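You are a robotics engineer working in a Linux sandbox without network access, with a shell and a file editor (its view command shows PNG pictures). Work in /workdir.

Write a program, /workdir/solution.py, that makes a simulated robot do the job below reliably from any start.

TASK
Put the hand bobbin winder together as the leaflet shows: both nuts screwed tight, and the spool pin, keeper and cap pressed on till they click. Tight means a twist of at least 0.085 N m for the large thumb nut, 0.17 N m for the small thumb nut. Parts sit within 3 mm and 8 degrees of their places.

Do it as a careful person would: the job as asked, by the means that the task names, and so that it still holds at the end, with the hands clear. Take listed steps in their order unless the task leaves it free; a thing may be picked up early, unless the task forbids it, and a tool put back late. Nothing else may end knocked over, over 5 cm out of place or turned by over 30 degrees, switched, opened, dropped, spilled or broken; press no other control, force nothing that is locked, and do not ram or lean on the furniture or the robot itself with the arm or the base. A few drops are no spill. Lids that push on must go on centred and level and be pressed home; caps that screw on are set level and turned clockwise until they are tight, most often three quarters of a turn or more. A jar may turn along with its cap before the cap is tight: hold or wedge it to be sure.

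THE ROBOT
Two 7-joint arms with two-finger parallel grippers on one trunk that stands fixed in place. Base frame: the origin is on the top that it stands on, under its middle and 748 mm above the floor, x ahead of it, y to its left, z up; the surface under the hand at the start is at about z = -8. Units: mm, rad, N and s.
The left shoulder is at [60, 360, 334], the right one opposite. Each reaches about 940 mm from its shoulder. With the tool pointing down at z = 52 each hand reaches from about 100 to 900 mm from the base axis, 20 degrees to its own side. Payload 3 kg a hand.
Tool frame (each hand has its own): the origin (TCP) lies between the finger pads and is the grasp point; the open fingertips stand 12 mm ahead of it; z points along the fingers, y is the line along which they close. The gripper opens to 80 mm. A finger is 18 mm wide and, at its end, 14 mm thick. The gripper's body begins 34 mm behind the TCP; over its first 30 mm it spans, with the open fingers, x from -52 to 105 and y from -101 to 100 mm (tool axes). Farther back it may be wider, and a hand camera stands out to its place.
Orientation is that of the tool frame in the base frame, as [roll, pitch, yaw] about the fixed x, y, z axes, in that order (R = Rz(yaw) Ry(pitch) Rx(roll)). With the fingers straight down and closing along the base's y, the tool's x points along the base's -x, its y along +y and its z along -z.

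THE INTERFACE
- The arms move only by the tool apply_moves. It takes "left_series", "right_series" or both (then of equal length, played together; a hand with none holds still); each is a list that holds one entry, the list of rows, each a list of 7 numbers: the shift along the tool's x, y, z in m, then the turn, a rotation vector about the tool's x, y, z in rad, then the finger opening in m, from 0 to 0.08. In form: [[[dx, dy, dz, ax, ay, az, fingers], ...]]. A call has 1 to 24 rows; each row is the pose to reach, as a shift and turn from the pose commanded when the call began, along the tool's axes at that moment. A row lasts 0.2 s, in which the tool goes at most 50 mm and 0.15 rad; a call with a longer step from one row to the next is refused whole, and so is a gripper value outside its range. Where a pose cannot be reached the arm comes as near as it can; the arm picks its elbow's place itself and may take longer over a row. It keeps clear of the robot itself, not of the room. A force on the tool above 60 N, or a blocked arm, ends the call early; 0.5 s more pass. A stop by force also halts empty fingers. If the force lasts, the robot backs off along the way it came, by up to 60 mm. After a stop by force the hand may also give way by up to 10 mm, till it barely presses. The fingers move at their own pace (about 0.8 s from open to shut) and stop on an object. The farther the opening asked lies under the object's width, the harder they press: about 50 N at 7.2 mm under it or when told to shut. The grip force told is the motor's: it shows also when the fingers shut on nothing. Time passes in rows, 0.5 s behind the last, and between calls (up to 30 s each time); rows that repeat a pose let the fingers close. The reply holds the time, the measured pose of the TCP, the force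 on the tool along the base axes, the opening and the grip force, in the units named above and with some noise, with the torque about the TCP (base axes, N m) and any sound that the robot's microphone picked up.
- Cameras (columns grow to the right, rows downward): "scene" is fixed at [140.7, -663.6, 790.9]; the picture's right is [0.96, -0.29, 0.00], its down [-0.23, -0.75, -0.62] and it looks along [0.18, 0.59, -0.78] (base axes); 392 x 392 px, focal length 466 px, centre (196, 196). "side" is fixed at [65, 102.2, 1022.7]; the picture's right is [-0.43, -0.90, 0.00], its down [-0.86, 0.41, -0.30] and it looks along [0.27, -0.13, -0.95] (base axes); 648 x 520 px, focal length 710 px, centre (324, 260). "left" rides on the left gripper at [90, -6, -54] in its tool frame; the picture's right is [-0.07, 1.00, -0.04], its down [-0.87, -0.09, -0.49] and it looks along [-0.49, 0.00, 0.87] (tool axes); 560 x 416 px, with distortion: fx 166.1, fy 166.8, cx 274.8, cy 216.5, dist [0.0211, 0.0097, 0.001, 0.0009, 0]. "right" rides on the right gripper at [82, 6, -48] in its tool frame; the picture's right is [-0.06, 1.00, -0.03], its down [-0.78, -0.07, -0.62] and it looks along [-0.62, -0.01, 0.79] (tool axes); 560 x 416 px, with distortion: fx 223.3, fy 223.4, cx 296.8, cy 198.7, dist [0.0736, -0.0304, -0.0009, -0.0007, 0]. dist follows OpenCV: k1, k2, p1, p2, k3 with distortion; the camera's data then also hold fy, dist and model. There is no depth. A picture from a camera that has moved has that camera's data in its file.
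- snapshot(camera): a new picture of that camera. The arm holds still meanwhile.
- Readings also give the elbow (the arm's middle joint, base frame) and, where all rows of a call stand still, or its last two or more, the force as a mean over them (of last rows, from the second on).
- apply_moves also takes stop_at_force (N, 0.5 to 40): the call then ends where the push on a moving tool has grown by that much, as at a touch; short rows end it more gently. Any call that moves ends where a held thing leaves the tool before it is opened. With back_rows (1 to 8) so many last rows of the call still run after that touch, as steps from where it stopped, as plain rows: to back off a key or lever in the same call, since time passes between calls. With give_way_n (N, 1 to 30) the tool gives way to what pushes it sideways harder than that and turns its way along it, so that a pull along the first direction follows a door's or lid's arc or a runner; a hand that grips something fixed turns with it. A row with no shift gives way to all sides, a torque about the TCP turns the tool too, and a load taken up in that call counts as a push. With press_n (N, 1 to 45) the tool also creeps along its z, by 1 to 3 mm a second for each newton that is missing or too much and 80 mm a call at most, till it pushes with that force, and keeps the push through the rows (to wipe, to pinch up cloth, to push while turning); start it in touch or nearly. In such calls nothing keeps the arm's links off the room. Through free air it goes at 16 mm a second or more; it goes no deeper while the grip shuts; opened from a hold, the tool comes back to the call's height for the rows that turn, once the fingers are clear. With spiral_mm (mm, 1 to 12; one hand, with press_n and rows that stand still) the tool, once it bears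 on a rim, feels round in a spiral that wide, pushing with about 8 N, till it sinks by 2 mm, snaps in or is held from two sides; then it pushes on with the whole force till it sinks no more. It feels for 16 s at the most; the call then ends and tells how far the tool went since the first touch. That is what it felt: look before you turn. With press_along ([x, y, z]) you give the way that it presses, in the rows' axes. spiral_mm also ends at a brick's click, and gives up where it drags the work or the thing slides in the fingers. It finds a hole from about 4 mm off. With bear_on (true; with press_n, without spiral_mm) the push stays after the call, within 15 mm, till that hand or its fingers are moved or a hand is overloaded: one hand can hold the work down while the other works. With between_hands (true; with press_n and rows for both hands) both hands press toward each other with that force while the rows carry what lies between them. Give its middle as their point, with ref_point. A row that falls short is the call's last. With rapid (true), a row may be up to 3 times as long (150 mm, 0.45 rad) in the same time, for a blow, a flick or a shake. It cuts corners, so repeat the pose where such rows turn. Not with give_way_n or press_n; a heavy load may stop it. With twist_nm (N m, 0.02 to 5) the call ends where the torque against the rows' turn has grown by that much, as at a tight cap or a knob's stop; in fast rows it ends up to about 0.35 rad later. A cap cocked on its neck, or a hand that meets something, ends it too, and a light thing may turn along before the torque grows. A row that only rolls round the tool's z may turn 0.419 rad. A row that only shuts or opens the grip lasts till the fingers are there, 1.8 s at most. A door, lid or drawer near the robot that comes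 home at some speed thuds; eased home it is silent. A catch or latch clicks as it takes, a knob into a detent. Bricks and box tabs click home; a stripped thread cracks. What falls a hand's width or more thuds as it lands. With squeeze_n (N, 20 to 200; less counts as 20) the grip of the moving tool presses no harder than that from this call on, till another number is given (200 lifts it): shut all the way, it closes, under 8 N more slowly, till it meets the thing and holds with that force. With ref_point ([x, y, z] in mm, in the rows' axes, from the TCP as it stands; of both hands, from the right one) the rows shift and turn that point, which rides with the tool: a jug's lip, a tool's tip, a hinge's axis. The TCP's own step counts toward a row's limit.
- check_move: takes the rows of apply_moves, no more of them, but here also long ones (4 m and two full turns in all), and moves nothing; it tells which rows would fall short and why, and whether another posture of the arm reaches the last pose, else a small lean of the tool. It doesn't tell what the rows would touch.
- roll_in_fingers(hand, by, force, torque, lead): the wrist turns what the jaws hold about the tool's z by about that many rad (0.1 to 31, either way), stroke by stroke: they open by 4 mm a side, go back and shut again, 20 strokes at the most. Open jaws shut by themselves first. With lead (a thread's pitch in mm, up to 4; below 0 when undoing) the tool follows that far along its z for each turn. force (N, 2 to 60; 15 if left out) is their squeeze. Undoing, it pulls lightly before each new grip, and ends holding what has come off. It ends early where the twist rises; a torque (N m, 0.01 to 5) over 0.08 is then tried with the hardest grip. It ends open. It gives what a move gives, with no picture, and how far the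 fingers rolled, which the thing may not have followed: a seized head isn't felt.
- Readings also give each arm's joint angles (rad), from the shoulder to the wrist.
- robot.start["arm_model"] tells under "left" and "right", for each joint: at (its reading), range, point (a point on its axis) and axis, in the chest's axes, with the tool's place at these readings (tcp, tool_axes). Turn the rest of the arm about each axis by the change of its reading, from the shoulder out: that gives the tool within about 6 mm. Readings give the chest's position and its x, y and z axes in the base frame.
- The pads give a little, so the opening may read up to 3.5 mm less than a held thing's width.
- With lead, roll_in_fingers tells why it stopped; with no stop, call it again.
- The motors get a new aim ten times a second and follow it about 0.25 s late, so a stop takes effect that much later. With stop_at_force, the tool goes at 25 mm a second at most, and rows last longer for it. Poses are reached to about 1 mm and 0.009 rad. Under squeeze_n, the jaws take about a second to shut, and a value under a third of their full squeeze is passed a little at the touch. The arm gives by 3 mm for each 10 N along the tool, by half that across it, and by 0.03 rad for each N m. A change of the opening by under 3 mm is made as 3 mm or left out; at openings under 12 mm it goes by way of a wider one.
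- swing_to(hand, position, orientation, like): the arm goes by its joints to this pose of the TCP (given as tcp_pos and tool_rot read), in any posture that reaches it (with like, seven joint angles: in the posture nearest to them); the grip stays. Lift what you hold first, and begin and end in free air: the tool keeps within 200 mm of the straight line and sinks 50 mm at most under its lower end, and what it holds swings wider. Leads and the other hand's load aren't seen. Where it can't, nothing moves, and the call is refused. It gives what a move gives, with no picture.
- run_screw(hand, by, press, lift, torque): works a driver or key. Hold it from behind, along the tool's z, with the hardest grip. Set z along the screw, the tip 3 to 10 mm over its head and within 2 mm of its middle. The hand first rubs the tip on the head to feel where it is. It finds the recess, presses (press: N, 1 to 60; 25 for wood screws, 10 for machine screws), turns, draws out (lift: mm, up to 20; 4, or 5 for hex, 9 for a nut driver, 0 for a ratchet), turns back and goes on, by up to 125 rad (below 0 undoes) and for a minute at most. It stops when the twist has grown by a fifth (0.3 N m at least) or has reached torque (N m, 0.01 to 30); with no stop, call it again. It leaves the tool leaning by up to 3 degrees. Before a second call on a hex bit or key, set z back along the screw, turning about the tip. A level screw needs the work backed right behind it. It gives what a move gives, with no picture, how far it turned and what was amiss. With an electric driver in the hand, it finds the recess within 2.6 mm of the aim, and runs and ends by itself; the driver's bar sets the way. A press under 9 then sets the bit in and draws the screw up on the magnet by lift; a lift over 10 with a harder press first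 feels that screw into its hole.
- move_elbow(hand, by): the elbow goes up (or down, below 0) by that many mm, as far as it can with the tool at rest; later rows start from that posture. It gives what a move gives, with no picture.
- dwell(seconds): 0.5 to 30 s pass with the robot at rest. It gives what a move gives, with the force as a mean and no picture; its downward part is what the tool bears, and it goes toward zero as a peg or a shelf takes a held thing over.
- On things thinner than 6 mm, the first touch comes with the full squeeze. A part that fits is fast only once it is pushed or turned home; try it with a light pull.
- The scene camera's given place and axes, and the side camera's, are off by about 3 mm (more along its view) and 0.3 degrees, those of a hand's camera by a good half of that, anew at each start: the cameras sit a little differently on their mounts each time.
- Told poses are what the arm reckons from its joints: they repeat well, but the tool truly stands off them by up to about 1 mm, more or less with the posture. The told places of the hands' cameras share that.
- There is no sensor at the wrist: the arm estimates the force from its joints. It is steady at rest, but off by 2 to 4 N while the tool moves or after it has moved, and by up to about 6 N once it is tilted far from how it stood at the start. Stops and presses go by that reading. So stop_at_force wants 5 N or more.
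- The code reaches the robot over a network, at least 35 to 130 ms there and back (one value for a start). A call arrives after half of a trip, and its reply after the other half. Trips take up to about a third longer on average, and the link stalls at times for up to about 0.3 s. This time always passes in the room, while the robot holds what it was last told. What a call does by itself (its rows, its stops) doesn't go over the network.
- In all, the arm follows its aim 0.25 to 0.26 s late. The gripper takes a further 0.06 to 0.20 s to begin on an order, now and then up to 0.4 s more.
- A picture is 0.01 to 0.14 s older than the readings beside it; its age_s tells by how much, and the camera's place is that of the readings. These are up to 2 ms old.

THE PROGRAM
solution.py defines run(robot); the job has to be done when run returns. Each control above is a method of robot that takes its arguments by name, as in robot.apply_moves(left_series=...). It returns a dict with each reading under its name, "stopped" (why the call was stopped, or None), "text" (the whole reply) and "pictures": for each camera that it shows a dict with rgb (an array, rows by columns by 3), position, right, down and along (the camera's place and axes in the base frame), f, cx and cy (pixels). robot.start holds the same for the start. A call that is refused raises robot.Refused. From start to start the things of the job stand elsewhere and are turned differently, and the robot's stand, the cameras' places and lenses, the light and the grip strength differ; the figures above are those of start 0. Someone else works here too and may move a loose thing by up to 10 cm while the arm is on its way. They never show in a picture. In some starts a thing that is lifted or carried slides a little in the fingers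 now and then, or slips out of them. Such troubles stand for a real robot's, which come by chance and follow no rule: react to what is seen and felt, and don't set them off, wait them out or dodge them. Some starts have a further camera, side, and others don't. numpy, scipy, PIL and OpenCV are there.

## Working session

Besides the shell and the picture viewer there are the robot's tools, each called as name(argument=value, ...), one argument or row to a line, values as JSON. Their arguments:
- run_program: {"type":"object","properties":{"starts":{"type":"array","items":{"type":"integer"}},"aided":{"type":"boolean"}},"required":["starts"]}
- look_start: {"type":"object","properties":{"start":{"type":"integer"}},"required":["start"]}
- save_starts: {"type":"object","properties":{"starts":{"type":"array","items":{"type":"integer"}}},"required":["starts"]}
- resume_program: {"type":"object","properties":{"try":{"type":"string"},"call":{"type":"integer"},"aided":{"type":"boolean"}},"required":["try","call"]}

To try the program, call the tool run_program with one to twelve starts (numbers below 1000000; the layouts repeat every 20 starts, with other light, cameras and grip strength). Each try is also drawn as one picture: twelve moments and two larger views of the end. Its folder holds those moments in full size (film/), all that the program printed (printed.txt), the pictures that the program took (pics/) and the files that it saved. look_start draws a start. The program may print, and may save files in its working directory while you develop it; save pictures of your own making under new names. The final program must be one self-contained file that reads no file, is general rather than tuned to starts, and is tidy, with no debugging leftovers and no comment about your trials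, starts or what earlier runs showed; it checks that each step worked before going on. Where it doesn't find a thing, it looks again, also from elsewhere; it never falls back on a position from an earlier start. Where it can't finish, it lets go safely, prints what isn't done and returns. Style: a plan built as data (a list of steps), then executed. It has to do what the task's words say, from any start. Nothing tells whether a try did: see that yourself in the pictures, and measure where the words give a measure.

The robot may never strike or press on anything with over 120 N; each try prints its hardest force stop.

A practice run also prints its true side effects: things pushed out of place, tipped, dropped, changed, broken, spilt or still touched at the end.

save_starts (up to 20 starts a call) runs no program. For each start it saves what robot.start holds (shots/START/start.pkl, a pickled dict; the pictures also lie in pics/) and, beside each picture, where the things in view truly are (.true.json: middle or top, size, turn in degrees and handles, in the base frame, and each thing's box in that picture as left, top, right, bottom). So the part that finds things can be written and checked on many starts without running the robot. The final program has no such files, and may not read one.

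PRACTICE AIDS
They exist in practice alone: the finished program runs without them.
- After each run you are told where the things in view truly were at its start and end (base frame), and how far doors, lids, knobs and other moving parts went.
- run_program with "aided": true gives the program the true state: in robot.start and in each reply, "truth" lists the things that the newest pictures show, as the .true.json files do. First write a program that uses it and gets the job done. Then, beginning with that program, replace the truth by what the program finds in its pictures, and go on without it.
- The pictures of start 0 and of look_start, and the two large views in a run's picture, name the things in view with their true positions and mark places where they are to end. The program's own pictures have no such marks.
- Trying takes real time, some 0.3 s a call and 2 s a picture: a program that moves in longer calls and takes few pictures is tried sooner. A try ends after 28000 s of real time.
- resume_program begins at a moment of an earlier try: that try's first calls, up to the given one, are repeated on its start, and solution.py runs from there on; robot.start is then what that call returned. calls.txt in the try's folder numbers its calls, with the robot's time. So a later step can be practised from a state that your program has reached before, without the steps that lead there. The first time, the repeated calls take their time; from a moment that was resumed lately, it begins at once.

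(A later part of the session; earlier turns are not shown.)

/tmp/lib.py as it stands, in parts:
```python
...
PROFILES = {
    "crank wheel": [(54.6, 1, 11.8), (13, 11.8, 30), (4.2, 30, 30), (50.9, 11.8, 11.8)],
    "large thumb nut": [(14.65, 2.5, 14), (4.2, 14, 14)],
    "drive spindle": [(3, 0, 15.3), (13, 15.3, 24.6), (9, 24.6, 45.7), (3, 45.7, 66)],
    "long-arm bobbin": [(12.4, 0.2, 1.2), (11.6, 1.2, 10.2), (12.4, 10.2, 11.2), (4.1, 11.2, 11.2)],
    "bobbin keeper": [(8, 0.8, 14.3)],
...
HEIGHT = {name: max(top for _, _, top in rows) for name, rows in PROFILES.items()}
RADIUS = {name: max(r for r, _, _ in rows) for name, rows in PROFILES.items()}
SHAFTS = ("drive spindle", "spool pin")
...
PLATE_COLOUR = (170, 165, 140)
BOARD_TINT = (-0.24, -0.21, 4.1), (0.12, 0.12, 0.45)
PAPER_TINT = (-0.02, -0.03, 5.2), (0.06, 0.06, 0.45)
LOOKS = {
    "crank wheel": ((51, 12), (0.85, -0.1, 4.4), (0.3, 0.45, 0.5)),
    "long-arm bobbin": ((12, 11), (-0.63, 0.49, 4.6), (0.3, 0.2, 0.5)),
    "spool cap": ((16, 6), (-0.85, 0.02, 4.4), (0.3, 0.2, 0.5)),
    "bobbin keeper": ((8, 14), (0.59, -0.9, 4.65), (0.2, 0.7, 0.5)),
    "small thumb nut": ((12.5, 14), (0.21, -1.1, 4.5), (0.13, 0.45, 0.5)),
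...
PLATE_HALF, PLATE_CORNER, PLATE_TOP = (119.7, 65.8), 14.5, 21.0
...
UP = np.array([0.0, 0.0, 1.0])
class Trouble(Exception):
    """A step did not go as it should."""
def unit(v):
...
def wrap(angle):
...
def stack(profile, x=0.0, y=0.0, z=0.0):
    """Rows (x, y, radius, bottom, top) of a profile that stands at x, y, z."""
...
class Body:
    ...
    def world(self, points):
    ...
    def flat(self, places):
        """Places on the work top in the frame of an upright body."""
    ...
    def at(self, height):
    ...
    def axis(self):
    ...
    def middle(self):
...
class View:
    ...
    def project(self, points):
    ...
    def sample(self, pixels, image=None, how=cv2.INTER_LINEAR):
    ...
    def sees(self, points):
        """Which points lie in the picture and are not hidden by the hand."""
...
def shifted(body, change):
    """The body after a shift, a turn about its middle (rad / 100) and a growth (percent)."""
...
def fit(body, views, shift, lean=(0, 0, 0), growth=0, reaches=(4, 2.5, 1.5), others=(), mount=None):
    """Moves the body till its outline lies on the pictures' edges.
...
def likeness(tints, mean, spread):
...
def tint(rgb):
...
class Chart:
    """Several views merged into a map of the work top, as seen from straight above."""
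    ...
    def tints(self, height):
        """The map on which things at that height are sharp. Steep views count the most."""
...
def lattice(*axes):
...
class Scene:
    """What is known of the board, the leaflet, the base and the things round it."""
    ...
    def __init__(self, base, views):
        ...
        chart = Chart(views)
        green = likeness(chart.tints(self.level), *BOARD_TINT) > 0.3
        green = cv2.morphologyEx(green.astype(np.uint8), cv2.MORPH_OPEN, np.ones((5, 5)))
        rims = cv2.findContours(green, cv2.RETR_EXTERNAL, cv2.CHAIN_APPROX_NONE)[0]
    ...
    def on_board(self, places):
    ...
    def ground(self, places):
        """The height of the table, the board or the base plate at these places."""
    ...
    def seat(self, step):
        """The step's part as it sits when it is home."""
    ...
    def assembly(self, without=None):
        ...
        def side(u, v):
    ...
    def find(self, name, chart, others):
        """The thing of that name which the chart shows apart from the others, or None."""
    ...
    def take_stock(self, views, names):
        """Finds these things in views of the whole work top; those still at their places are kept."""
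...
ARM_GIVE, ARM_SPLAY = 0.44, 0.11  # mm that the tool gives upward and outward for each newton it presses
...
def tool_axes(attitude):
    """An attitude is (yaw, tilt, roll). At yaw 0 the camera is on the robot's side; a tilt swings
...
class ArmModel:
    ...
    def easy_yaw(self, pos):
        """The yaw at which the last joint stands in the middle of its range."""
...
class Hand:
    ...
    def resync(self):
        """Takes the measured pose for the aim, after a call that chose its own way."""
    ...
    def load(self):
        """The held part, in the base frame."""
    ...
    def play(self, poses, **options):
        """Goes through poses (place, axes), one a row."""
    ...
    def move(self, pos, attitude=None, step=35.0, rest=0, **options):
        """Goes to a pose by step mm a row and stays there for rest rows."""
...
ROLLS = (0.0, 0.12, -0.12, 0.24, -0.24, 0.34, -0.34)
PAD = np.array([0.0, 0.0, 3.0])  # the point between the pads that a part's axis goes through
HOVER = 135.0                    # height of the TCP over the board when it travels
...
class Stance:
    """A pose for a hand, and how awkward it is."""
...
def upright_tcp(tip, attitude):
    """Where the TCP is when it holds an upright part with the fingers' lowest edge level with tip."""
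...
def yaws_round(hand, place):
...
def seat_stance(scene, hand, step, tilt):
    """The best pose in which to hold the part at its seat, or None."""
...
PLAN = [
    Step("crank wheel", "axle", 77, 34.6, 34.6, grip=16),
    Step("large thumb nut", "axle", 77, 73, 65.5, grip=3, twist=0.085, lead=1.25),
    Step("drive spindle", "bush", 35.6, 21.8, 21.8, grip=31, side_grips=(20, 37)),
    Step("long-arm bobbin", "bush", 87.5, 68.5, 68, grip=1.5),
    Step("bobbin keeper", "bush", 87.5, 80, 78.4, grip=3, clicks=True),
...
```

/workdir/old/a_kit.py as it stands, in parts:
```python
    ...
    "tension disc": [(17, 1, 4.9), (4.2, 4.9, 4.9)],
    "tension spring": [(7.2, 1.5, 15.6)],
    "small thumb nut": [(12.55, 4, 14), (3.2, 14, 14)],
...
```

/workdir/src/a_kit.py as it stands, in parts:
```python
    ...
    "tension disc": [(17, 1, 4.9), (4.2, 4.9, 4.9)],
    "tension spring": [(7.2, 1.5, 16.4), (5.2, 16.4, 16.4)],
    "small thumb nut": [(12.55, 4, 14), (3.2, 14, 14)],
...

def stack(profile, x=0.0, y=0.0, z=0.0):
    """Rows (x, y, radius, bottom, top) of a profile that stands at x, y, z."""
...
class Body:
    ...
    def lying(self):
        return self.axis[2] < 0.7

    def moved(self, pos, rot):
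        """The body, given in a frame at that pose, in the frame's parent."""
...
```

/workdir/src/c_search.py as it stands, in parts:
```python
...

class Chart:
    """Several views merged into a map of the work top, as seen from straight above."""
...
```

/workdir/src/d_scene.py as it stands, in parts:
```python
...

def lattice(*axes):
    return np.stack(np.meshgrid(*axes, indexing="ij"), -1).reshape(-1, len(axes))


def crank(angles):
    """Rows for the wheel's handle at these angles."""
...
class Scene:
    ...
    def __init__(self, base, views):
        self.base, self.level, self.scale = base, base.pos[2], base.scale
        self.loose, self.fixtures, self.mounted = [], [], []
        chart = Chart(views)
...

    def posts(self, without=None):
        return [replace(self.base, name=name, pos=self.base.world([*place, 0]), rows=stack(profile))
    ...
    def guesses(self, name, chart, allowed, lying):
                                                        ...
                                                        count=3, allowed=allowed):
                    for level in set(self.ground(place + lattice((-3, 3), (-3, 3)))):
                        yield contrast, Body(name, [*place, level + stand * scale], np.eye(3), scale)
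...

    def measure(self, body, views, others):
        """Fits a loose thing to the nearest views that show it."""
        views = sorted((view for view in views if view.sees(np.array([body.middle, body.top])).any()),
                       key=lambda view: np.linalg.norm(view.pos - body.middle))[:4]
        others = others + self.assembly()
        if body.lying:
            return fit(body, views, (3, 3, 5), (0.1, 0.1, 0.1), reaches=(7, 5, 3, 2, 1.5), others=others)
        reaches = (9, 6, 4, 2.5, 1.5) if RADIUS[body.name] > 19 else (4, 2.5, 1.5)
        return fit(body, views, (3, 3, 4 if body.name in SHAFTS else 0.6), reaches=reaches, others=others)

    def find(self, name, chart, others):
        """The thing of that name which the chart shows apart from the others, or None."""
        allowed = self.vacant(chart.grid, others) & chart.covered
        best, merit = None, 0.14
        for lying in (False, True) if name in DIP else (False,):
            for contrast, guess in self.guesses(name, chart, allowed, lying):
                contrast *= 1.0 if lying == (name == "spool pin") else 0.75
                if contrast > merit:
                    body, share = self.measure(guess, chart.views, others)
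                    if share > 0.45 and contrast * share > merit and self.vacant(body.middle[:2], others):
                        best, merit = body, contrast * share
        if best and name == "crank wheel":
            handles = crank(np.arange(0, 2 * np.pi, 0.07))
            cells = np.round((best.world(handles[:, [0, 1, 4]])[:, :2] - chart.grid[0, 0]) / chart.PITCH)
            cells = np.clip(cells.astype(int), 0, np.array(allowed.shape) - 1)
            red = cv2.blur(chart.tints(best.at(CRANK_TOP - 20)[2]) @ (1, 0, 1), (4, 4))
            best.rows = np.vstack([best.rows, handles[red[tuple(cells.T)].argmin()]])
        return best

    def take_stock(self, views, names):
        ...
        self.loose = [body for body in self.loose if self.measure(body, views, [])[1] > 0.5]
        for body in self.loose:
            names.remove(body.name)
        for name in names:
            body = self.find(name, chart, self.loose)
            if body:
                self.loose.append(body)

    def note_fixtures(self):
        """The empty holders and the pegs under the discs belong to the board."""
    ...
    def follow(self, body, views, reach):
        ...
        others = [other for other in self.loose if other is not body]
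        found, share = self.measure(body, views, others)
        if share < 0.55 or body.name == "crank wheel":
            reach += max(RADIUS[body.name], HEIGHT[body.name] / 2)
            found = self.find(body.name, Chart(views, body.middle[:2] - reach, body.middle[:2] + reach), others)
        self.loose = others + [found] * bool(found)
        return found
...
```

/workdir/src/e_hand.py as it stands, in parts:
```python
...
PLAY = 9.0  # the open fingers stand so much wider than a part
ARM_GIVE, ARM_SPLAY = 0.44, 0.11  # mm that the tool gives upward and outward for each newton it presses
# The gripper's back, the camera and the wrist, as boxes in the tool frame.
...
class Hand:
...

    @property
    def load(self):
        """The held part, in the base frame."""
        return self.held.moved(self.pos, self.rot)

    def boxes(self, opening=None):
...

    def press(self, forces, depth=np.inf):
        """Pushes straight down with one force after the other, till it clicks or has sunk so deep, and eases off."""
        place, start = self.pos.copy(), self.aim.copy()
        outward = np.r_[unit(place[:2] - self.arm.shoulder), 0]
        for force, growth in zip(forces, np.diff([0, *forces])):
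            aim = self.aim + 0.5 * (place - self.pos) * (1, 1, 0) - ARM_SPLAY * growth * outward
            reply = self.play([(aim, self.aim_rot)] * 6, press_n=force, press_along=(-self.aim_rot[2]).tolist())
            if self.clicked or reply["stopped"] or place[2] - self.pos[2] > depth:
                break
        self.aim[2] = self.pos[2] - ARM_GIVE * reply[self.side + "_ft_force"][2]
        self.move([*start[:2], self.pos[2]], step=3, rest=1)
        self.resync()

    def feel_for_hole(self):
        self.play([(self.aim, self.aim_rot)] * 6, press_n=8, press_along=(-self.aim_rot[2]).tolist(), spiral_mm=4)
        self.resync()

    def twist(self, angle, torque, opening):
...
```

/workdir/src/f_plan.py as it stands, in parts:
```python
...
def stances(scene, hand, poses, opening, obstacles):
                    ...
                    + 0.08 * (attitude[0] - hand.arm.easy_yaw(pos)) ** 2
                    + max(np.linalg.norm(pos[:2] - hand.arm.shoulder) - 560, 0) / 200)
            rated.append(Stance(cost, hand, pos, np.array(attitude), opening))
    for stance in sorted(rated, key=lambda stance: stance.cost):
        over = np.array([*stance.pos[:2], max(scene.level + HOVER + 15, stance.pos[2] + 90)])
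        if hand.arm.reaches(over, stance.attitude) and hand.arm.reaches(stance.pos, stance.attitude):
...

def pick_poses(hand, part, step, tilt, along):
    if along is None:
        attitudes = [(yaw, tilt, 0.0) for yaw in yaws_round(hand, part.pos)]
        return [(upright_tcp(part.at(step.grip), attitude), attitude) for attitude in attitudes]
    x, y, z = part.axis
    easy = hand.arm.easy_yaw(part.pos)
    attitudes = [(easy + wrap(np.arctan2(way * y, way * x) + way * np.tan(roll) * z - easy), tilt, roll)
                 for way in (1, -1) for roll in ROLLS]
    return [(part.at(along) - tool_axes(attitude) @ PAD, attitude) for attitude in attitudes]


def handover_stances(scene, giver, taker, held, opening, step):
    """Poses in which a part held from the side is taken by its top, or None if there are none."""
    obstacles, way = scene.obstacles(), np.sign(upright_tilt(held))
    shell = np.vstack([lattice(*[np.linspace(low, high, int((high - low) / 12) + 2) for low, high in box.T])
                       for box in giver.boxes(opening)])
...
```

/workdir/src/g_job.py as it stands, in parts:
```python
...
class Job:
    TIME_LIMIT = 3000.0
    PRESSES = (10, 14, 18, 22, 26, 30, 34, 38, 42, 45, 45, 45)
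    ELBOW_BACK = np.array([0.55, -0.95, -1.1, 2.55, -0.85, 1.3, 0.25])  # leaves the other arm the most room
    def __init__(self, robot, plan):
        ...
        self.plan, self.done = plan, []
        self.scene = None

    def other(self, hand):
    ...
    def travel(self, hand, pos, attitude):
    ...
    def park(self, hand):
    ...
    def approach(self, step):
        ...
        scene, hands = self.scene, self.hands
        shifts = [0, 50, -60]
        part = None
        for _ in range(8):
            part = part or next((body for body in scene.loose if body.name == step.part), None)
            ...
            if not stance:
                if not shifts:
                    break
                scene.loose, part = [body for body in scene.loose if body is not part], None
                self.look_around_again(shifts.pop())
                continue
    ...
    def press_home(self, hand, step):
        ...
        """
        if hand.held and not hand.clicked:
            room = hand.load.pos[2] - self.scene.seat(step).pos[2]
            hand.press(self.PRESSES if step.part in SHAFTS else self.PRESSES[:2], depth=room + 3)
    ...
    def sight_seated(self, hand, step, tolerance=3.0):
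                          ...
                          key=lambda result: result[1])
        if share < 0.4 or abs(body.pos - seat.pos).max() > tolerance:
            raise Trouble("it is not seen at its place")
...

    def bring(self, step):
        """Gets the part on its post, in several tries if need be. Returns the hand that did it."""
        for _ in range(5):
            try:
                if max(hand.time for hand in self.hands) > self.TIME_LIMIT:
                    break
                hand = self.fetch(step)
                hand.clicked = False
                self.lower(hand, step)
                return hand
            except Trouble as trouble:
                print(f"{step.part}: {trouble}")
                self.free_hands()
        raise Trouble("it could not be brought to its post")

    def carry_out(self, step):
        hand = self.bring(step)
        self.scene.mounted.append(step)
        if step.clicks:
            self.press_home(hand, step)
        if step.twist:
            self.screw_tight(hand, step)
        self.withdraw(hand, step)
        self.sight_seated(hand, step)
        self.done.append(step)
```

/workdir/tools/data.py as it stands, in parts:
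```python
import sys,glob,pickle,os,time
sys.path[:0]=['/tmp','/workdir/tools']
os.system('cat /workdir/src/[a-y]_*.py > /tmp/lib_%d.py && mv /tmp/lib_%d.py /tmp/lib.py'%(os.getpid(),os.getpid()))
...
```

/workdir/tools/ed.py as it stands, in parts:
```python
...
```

View /workdir/v/a.png

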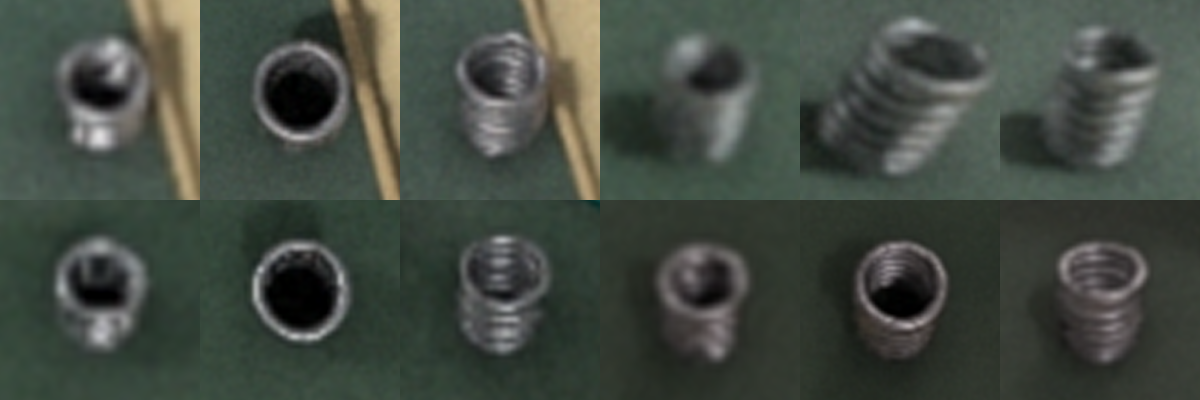

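```bash
cd /workdir && python3 - <<'E'
import sys; sys.path.insert(0,'/workdir/tools')
from ed import *
sub('a','[(7.2, 1.5, 16.4), (5.2, 16.4, 16.4)]','[(7.2, 1.5, 15.6)]')
sub('a','''    def moved(self''','''    @property
    def lean(self):
        return np.arccos(np.clip(self.axis[2], -1, 1))

    def moved(self''')
sub('a',"return self.axis[2] < 0.7","return self.lean > 0.8")
sub('d',"self.loose, self.fixtures, self.mounted = [], [], []","self.loose, self.fixtures, self.mounted, self.shunned = [], [], [], []")
sub('d',"for level in set(self.ground(place + lattice((-3, 3), (-3, 3)))):","for level in self.levels(place):")
sub('d','''    def posts(self''','''    def levels(self, place):
        """The heights that a thing may stand at: near an edge there are two."""
        return set(self.ground(place[:2] + lattice((-7, 7), (-7, 7))))

    def posts(self''')
func('d','measure','''
    def measure(self, body, views, others):
        """Fits a loose thing to the nearest views that show it."""
        views = sorted((view for view in views if view.sees(np.array([body.middle, body.top])).any()),
                       key=lambda view: np.linalg.norm(view.pos - body.middle))[:4]
        others = others + self.assembly()
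        if body.lean > 0.05:
            return fit(body, views, (3, 3, 5), (0.1, 0.1, 0.1), reaches=(7, 5, 3, 2, 1.5), others=others)
        reaches = (9, 6, 4, 2.5, 1.5) if RADIUS[body.name] > 19 else (4, 2.5, 1.5)
        return fit(body, views, (3, 3, 4 if body.name in SHAFTS else 0.6), reaches=reaches, others=others)

    def measure_closely(self, body, views, others):
        """Fits a thing from several guesses round its place; a flat one also as leaning on something."""
        def best(guesses):
            return max((self.measure(guess, views, others) for guess in guesses), key=lambda result: result[1])

        if body.lying:
            return self.measure(body, views, others)
        found, share = best([body] + [replace(body, pos=[*body.pos[:2] + offset, level])
                                      for offset in lattice((-2.5, 2.5), (-2.5, 2.5))
                                      for level in self.levels(body.pos) | {body.pos[2]}])
        if share < 0.6 and HEIGHT[body.name] < RADIUS[body.name] + 2:
            leaning = best(shifted(body, np.array([0, 0, 0.25 * RADIUS[body.name], 25 * np.cos(a), 25 * np.sin(a), 0, 0]))
                           for a in np.arange(0, 6, np.pi / 3))
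            if leaning[1] > max(share + 0.15, 0.55):
                return leaning
        return found, share
''')
sub('d','''        found, share = self.measure(body, views, others)
        if share < 0.55 or body.name == "crank wheel":
            reach += max(RADIUS[body.name], HEIGHT[body.name] / 2)
            found = self.find(body.name, Chart(views, body.middle[:2] - reach, body.middle[:2] + reach), others)
''','''        found, share = self.measure_closely(body, views, others)
        if share < 0.55 or body.name == "crank wheel":
            reach += max(RADIUS[body.name], HEIGHT[body.name] / 2)
            chart = Chart(views, body.middle[:2] - reach, body.middle[:2] + reach)
            found = self.find(body.name, chart, others) or (found if share > 0.55 else None)
''')
sub('d','''        for body in self.loose:
            names.remove(body.name)
        for name in names:
            body = self.find(name, chart, self.loose)
            if body:
                self.loose.append(body)
''','''        for name in names:
            missing = names.count(name) > sum(body.name == name for body in self.loose)
            body = missing and self.find(name, chart, self.loose)
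            if body:
                self.loose.append(body)
''')
sub('f','''                    + max(np.linalg.norm(pos[:2] - hand.arm.shoulder) - 560, 0) / 200)
''','''                    + max(np.linalg.norm(pos[:2] - hand.arm.shoulder) - 560, 0) / 200
                    + sum(bad.cost for bad in scene.shunned if bad.hand is hand
                          and np.linalg.norm((bad.pos - pos)[:2]) < 90 and abs(bad.attitude[0] - attitude[0]) < 0.7))
''')
func('f','pick_poses','''
def pick_poses(hand, part, step, tilt, along):
    """Poses in which the fingers close across a part's axis, from its top or so far along its side."""
    x, y, z = part.axis
    easy = hand.arm.easy_yaw(part.pos)
    if along is not None:
        attitudes = [(easy + wrap(np.arctan2(way * y, way * x) + way * np.tan(roll) * z - easy), tilt, roll)
                     for way in (1, -1) for roll in ROLLS]
        return [(part.at(along) - tool_axes(attitude) @ PAD, attitude) for attitude in attitudes]
    attitudes = [(yaw, tilt, 0.0) for yaw in yaws_round(hand, part.pos)]
    if part.lean > 0.08:
        attitudes = [(easy + wrap(np.arctan2(way * y, way * x) + skew - easy), tilt - way * part.lean, 0.0)
                     for way in (1, -1) for skew in (0, 0.25, -0.25)]
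    return [(upright_tcp(part.at(step.grip), attitude), attitude) for attitude in attitudes]
''')
func('e','press','''
    def press(self, forces, depth=np.inf):
        """Pushes straight down with one force after the other, till it clicks or has sunk so deep, and eases off."""
        place, start = self.pos.copy(), self.aim.copy()
        outward = np.r_[unit(place[:2] - self.arm.shoulder), 0]
        for force, growth in zip(forces, np.diff([0, *forces])):
            aim = self.aim + 0.5 * (place - self.pos) * (1, 1, 0) - ARM_SPLAY * growth * outward
            if force <= HARDEST_PRESS:
                reply = self.play([(aim, self.aim_rot)] * 6, press_n=force, press_along=(-self.aim_rot[2]).tolist())
            else:
                reply = self.play([(aim - ARM_GIVE * growth * UP, self.aim_rot)] * 6)
            if self.clicked or reply["stopped"] or place[2] - self.pos[2] > depth:
                break
        self.aim[2] = self.pos[2] - ARM_GIVE * reply[self.side + "_ft_force"][2]
        self.move([*start[:2], self.pos[2]], step=3, rest=1)
        self.resync()
''')
sub('e',"ARM_GIVE, ARM_SPLAY =","HARDEST_PRESS = 45.0  # the most that press_n takes; more comes from the arm's own spring\nARM_GIVE, ARM_SPLAY =")
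sub('g',"42, 45, 45, 45)","42, 45, 45, 48, 51)")
sub('g','''        shifts = [0, 50, -60]
        part = None
''','''        part = None
''')
sub('g',"if not shifts:","if not self.sweeps:")
sub('g',"shifts.pop()","self.sweeps.pop(0)")
sub('g',"        self.scene = None\n","        self.scene, self.sweeps = None, []\n")
sub('g','''        if share < 0.4 or abs(body.pos - seat.pos).max() > tolerance:''','''        x, y, z = body.pos - seat.pos
        if share < 0.4 or np.hypot(x, y) > max(tolerance, 4) or not -3 < z < tolerance:''')
sub('g','''        if hand.held and not hand.clicked:
            room''','''        hand.clicked |= self.other(hand).clicked
        if hand.held and not hand.clicked:
            room''')
s=open('/workdir/src/g_job.py').read()
s=s[:s.index("    def bring(self")]+'''    def bring(self, step):
        """Gets the part on its post. Returns the hand that did it."""
        hand = self.fetch(step)
        for either in self.hands:
            either.clicked = False
        self.lower(hand, step)
        self.scene.mounted.append(step)
        return hand

    def find_on_post(self, step):
        """After a mishap, looks whether the part is on its post. If so, returns the hand that is over it."""
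        scene = self.scene
        scene.mounted = list(self.done)
        if self.wanted().count(step.part) > sum(body.name == step.part for body in scene.loose):
            options = filter(None, (seat_stance(scene, hand, step, 0.0) for hand in self.hands))
            for stance in sorted(options, key=lambda stance: stance.cost):
                self.park(self.other(stance.hand))
                self.travel(stance.hand, [*stance.pos[:2], scene.level + HOVER + 20], stance.attitude)
                with suppress(Trouble):
                    self.sight_seated(stance.hand, step, (step.entry if step.clicks else step.rest) + 3 - step.seat)
                    scene.mounted.append(step)
                    return stance.hand
        return None

    def carry_out(self, step):
        """Does one step of the plan, in several tries if need be."""
        self.scene.shunned, self.sweeps = [], [0, 50, -60, 25, -30]
        for attempt in range(7):
            if max(hand.time for hand in self.hands) > self.TIME_LIMIT:
                break
            try:
                hand = attempt and self.find_on_post(step) or self.bring(step)
                if step.clicks:
                    self.press_home(hand, step)
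                if step.twist:
                    self.screw_tight(hand, step)
                self.withdraw(hand, step)
                self.sight_seated(hand, step)
                self.done.append(step)
                return
            except Trouble as trouble:
                print(f"{step.part}: {trouble}")
                self.scene.shunned += [Stance(2.0, hand, hand.pos, hand.attitude, 0) for hand in self.hands]
                self.free_hands()
        raise Trouble(f"the {step.part} could not be put on")

'''
open('/workdir/src/g_job.py','w').write(s)
E
./py <<'E'
for r,ks in (('43',(44,47,18)),('44',None)):
    L=load('runs/015_start'+r)
    n,base,V=next(x for x in L if x[0]=='stock'); sc=Scene(base,V)
    for k in ks or [i for i,x in enumerate(L) if x[0].startswith('follow')]:
        n,b,W=L[k]; b.rows=stack(PROFILES[b.name]); t=time.time(); f,q=sc.measure_closely(b,W,[]); print(n,b.middle,f.middle-b.middle,'lean %.2f q %.2f t %.1f'%(f.lean,q,time.time()-t))
E
```

```text
follow tension disc [332.54 334.25  13.74] [-1.11  0.34  5.17] lean 0.40 q 0.81 t 1.8
follow tension disc [332.97 334.18  13.65] [-1.64  0.68  5.13] lean 0.40 q 0.82 t 1.7
follow long-arm bobbin [293.76 361.01  14.91] [-0.45  0.15  0.76] lean 0.00 q 0.38 t 2.6
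follow crank wheel [492.13 -89.94  23.2 ] [ 0.09  0.05 -0.1 ] lean 0.00 q 0.78 t 1.5
follow large thumb nut [ 313.04 -148.68   16.12] [ 0.02  0.01 -0.02] lean 0.00 q 0.70 t 0.9
follow drive spindle [477.98 148.61  41.29] [0.   0.   0.01] lean 0.00 q 0.86 t 1.1
follow long-arm bobbin [ 301.85 -272.17   15.84] [0.02 0.03 0.07] lean 0.00 q 0.89 t 1.4
follow bobbin keeper [449.68 436.51  15.65] [ 0.03 -0.01 -0.1 ] lean 0.00 q 1.00 t 0.7
follow tension disc [396.15 371.52  23.14] [ 0.03  0.01 -0.05] lean 0.00 q 0.82 t 0.6
follow tension disc [394.57 303.19  23.56] [-0.01  0.01  0.03] lean 0.00 q 0.79 t 0.5
follow tension spring [ 526.34 -297.62    7.12] [1.34 2.99 0.25] lean 0.00 q 0.60 t 0.5
follow small thumb nut [410.75 416.56  16.7 ] [-0.01 -0.03 -0.05] lean 0.00 q 0.82 t 0.5
```

```bash
cd /workdir && python3 - <<'E'
import sys; sys.path.insert(0,'/workdir/tools')
from ed import *
sub('c','''class Chart:''','''def colouring(body, views):
    """How much of a body has its own colour in the views."""
    x, y, r, low, high = body.rows[body.rows[:, 2].argmax()]
    points = lattice(*[np.linspace(-r, r, 7)] * 2, np.linspace(low, high, 4))
    points = body.world(points[np.hypot(*points.T[:2]) < r])
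    colours = np.vstack([view.sample(view.project(points)[None])[0][view.sees(points)] for view in views])
    return likeness(tint(colours), *LOOKS[body.name][1:]).sum() / max(len(colours), 1)


class Chart:''')
sub('d','''            return max((self.measure(guess, views, others) for guess in guesses), key=lambda result: result[1])
''','''            return max((self.measure(guess, views, others) for guess in guesses),
                       key=lambda result: result[1] * (0.1 + colouring(result[0], views)))
''')
sub('d','''def lattice(*axes):
    return np.stack(np.meshgrid(*axes, indexing="ij"), -1).reshape(-1, len(axes))


''','')
sub('a','''def stack(''','''def lattice(*axes):
    return np.stack(np.meshgrid(*axes, indexing="ij"), -1).reshape(-1, len(axes))


def stack(''')
E
./py <<'E'
L=load('runs/015_start44')
n,base,V=next(x for x in L if x[0]=='stock'); sc=Scene(base,V)
n,b,W=next(x for x in L if x[0]=='follow tension spring'); b.rows=stack(PROFILES[b.name])
print(sc.board.flat(b.pos),sc.board_half,sc.levels(b.pos),sc.level,sc.board.pos)
for z in (0,10):
  for o in lattice((-2.5,2.5),(-2.5,2.5)):
    f,q=sc.measure(replace(b,pos=b.pos+[*o,z]),W,[]); print(f.pos,round(q,2),round(colouring(f,W),2))
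print(sc.measure_closely(b,W,[])[0].pos)
sc.take_stock(V,[s.part for s in PLAN]); print([(b.name,b.pos) for b in sc.loose if 'spring' in b.name])
E
```

```text
[-390.64 -145.48] [374.04 156.79] {np.float64(-0.8146778594935924)} 8.97534173623336 [389.48  96.12   8.98]
[ 525.94 -299.3    -0.66] 0.49 0.59
[ 525.76 -295.95   -0.41] 0.53 0.63
[ 527.27 -298.55   -0.44] 0.53 0.59
[ 527.62 -294.78   -0.02] 0.59 0.62
[ 525.36 -299.94    9.26] 0.68 0.63
[ 525.93 -295.78    9.73] 0.44 0.61
[ 527.51 -300.01    9.47] 0.46 0.58
[ 528.27 -294.99    9.24] 0.52 0.56
[ 527.68 -294.63   -0.27]
[('tension spring', array([ 527.06, -299.09,   -0.67]))]
```

```bash
cd /workdir && cat tools/reg.py | head -40; ./py <<'E'
ims=[]
for s in (44,43,48,49):
    L=load('runs/015_start%d'%s)
    n,base,V=next(x for x in L if x[0]=='stock'); sc=Scene(base,V); ch=Chart(V); T=ch.tints(sc.level)
    t=[t for t in tr.truth(s%20) if t['name']=='project board']
    print(s,sc.board.pos,sc.board_half,t and (t[0]['centre'],t[0]['size']),round(sc.scale,3))
    g=np.exp(T[...,2]-(T[...,0]+T[...,1])/3); rgb=np.clip(np.dstack([g*np.exp(T[...,0]),g,g*np.exp(T[...,1])])-8,0,255).astype(np.uint8)
    ims+=[rgb[::-1,::-1],np.dstack([(255*likeness(T,*BOARD_TINT)).astype(np.uint8)[::-1,::-1]]*3)]
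sheet(ims,2)
E
```

```text
from multiprocessing import Pool
names=[s.part for s in PLAN]+['holder']*2
def one(r):
    if r in SURVEYS: V,C,base,T=balanced(r)
    else:
        L=load(r); n,base,V=L[2]
        for k in (0,1):
            w=white(L[k][2],base)
            for v in V[6*k:6*k+6]: v.image=(v.rgb/w*[170,165,140]).astype(np.float32)
    T=tr.truth(int(r.split('start')[1])%20)
    t=time.time(); sc=Scene(base,V); sc.take_stock(V,names); out=[]
    for b in sc.loose:
        if b.name!='holder':
            e=min(np.linalg.norm((x['centre']-b.middle)[:2]) for x in T if x['name']==b.name)
            if e>3 or b.lying!=(b.name=='spool pin'): out.append((b.name,round(e),bool(b.lying)))
    lf=[x for x in T if 'leaflet' in x['name']][0]
    return r[-11:],len(sc.loose),out,set(names)-{b.name for b in sc.loose},sc.leaflet.flat(np.array(lf['centre'])).round(),round(time.time()-t)
with Pool(2) as p:
    for x in p.imap(one,SURVEYS+sum([sorted(glob.glob('/workdir/runs/%s*'%a)) for a in sys.argv[1:]],[])): print(*x)
44 [389.48  96.12   8.98] [374.04 156.79] ([389.0, 49.0, 14.0], [842.0, 313.0, 28.0]) 0.979
43 [329.98   2.48  10.4 ] [414.74 154.04] [] 0.959
48 [347.6    0.72   2.42] [156.89 422.16] ([347.0, 2.0, 6.0], [845.0, 314.0, 28.0]) 0.977
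49 [342.65 -82.96   3.16] [154.43 415.78] ([342.0, -83.0, 7.0], [832.0, 310.0, 28.0]) 0.962
```

View /workdir/v/a.png

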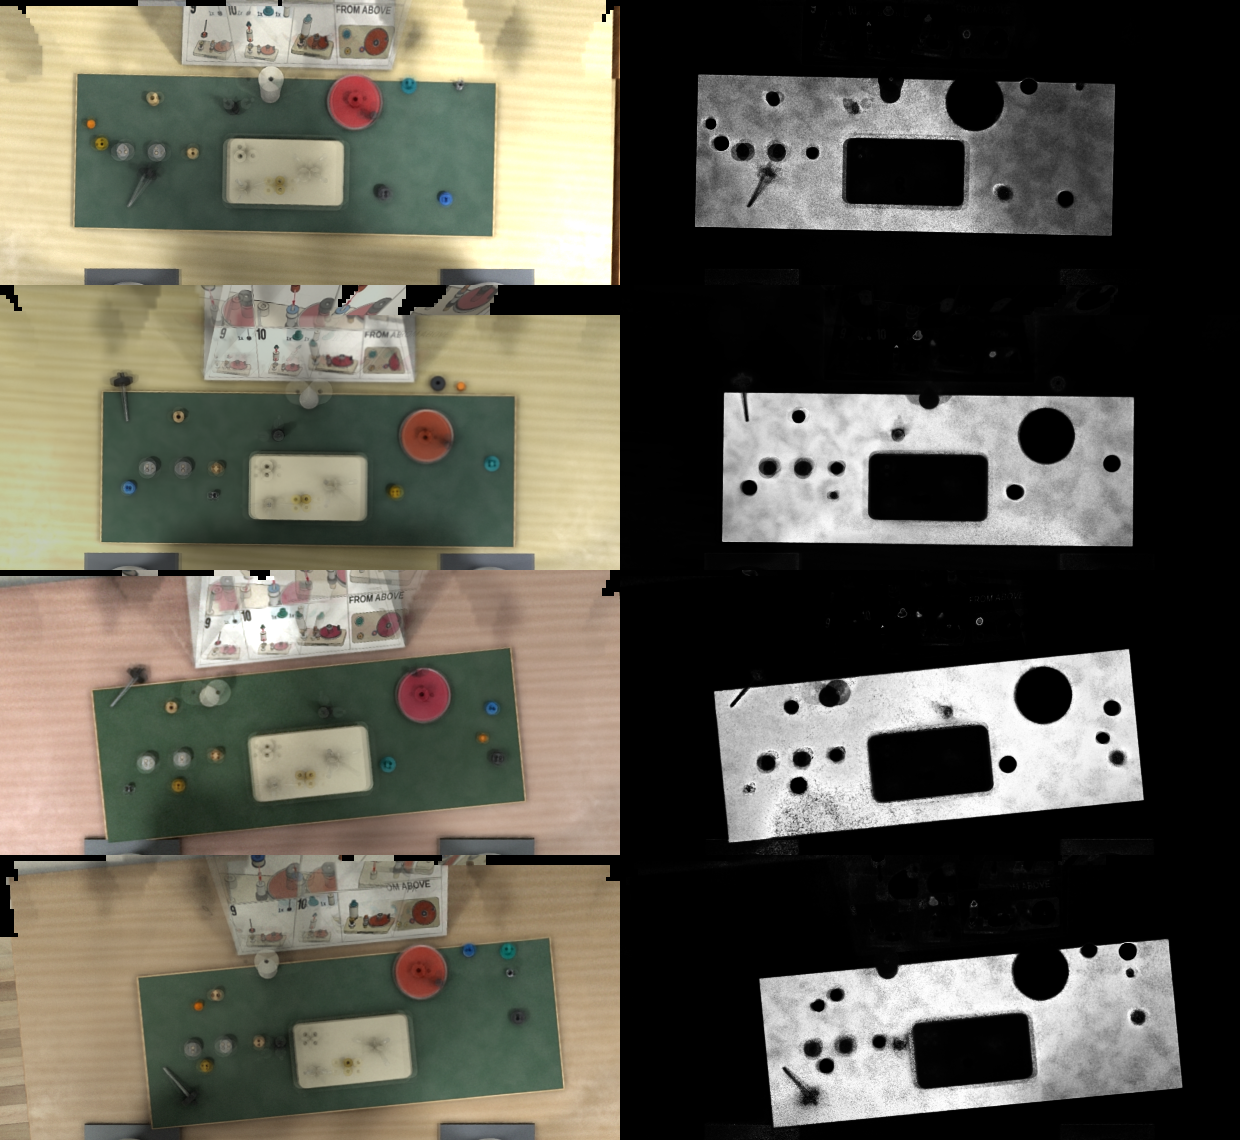

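```bash
cd /workdir && python3 - <<'E'
import sys; sys.path.insert(0,'/workdir/tools')
from ed import *
sub('d','''        green = likeness(chart.tints(self.level), *BOARD_TINT) > 0.3
''','''        tints = chart.tints(self.level)
        ring = abs((abs(base.flat(chart.grid)) - PLATE_HALF).max(-1) - 28) < 12
        green = likeness(cv2.blur(tints, (3, 3)), np.median(tints[ring], 0), BOARD_SPREAD) > 0.15
''')
sub('a',"BOARD_TINT = (-0.24, -0.21, 4.1), (0.12, 0.12, 0.45)","BOARD_SPREAD = 0.1, 0.12, 0.45")
E
cat > tools/stocks.py <<'E'
from data import *
def stock(r):
    if r in SURVEYS: V,C,base,T=balanced(r)
    else:
        L=load(r); n,base,V=next(x for x in L if x[0]=='stock')
        if r.split('/')[-1]<'015':
          for k in (0,1):
            w=white(L[k][2],base)
            for v in V[6*k:6*k+6]: v.image=(v.rgb/w*[170,165,140]).astype(np.float32)
    return V,base,tr.truth(int(r.split('start')[1])%20)
def allruns(*a): return SURVEYS+[r for x in a for r in sorted(glob.glob('/workdir/runs/%s*'%x)) if os.path.exists(r+'/log.pkl') and os.path.getsize(r+'/log.pkl')>1e6]
E
./py <<'E'
from stocks import *
from multiprocessing import Pool
N=['large spool','tension disc','large thumb nut','drive spindle','tension spring','small thumb nut','bobbin keeper','spool cap','long-arm bobbin']
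def one(r):
    V,base,T=stock(r); sc=Scene(base,V); ch=Chart(V)
    half=np.sort(sc.board_half)-np.array([160,430])*sc.scale
    out=[]
    t0=ch.tints(sc.level); out.append(np.median(t0[sc.on_board(ch.grid)],0))
    f=sc.leaflet.flat(ch.grid); out.append(np.median(t0[(abs(f[...,0])<190)&(abs(f[...,1]-7)<4)],0))
    for n in N:
        t=[x for x in T if x['name']==n][0]; (rad,face),m,s=LOOKS[n]
        z=sc.ground(np.array(t['centre']))+face+12*(n=='tension disc'); c=np.array(t['centre'][:2])
        k=Chart(V,c-24,c+24); tt=k.tints(z); d=np.linalg.norm(k.grid-c,axis=-1); out.append(np.median(tt[(d<rad*.85)&(d>rad*.4)],0))
    return r[-11:],half,np.array(out)
with Pool(3) as p: R=p.map(one,allruns('011','013','015'))
pickle.dump(R,open('/tmp/tints.pkl','wb'))
H=np.array([r[1] for r in R]); print(len(R),'board half err',H.mean(0),H.min(0),H.max(0))
X=np.array([r[2] for r in R])
for i,n in enumerate(['board','paper']+N):
    print(n,np.median(X[:,i],0),'sd',X[:,i].std(0),'max',abs(X[:,i]-np.median(X[:,i],0)).max(0),'| -paper',(X[:,i]-X[:,1]).std(0),'-half',(X[:,i]-.5*X[:,1]-.2*X[:,0]).std(0),LOOKS.get(n,[0,0,0])[1:])
E
```

```text
32 board half err [0.54 0.52] [-0.66 -1.51] [1.33 2.85]
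board [-0.22 -0.18  4.33] sd [0.03 0.03 0.08] max [0.05 0.07 0.24] | -paper [0.02 0.03 0.09] -half [0.02 0.03 0.06] [0, 0]
paper [ 0.01 -0.06  5.15] sd [0.01 0.02 0.09] max [0.03 0.05 0.23] | -paper [0. 0. 0.] -half [0.01 0.01 0.04] [0, 0]
large spool [ 0.   -0.09  5.3 ] sd [0.02 0.02 0.19] max [0.04 0.05 0.32] | -paper [0.01 0.02 0.17] -half [0.01 0.02 0.17] ((0.0, -0.08, 5.4), (0.07, 0.08, 0.4))
tension disc [-0.02 -0.03  5.08] sd [0.01 0.02 0.12] max [0.03 0.05 0.37] | -paper [0.01 0.01 0.11] -half [0.01 0.02 0.11] ((-0.02, -0.03, 5.05), (0.07, 0.07, 0.45))
large thumb nut [-0.03 -0.    4.28] sd [0.01 0.02 0.14] max [0.03 0.04 0.34] | -paper [0.01 0.02 0.16] -half [0.01 0.02 0.14] ((-0.03, 0.0, 4.15), (0.08, 0.08, 0.4))
drive spindle [-0.03 -0.04  4.65] sd [0.01 0.02 0.13] max [0.03 0.06 0.3 ] | -paper [0.01 0.01 0.13] -half [0.01 0.01 0.12] ((-0.02, -0.02, 4.5), (0.08, 0.08, 0.7))
tension spring [-0.05 -0.02  4.65] sd [0.02 0.02 0.12] max [0.04 0.06 0.26] | -paper [0.01 0.02 0.12] -half [0.01 0.02 0.11] ((-0.05, -0.02, 4.4), (0.1, 0.1, 0.9))
small thumb nut [ 0.2  -1.02  4.55] sd [0.04 0.24 0.11] max [0.08 0.57 0.28] | -paper [0.04 0.24 0.12] -half [0.04 0.24 0.1 ] ((0.21, -1.1, 4.5), (0.13, 0.45, 0.5))
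bobbin keeper [ 0.56 -0.72  4.66] sd [0.07 0.23 0.13] max [0.14 0.63 0.33] | -paper [0.06 0.24 0.13] -half [0.06 0.24 0.12] ((0.59, -0.9, 4.65), (0.2, 0.7, 0.5))
spool cap [-0.9   0.02  4.37] sd [0.15 0.07 0.14] max [0.4  0.16 0.36] | -paper [0.16 0.07 0.14] -half [0.16 0.07 0.13] ((-0.85, 0.02, 4.4), (0.3, 0.2, 0.5))
long-arm bobbin [-0.61  0.49  4.54] sd [0.1  0.07 0.16] max [0.23 0.19 0.32] | -paper [0.1  0.07 0.14] -half [0.1  0.06 0.13] ((-0.63, 0.49, 4.6), (0.3, 0.2, 0.5))
```

```bash
cd /workdir && cat build.sh && wc -l src/*.py && ls
```

```text
#!/bin/sh
# ./build.sh        -> final solution.py ; ./build.sh dev [extra.py] -> with the development harness
cd /workdir; cat src/[a-z]_*.py > solution.py
[ "$1" = dev ] && cat tools/dev.py $2 >> solution.py
python3 -m py_compile solution.py && rm -rf __pycache__; wc -l solution.py
  157 src/a_kit.py
  200 src/b_vision.py
   78 src/c_search.py
  213 src/d_scene.py
  246 src/e_hand.py
  138 src/f_plan.py
  442 src/g_job.py
   45 src/h_run.py
 1519 total
build.sh
dv
old
pics
py
runs
shots
solution.py
src
start0
tools
v
```

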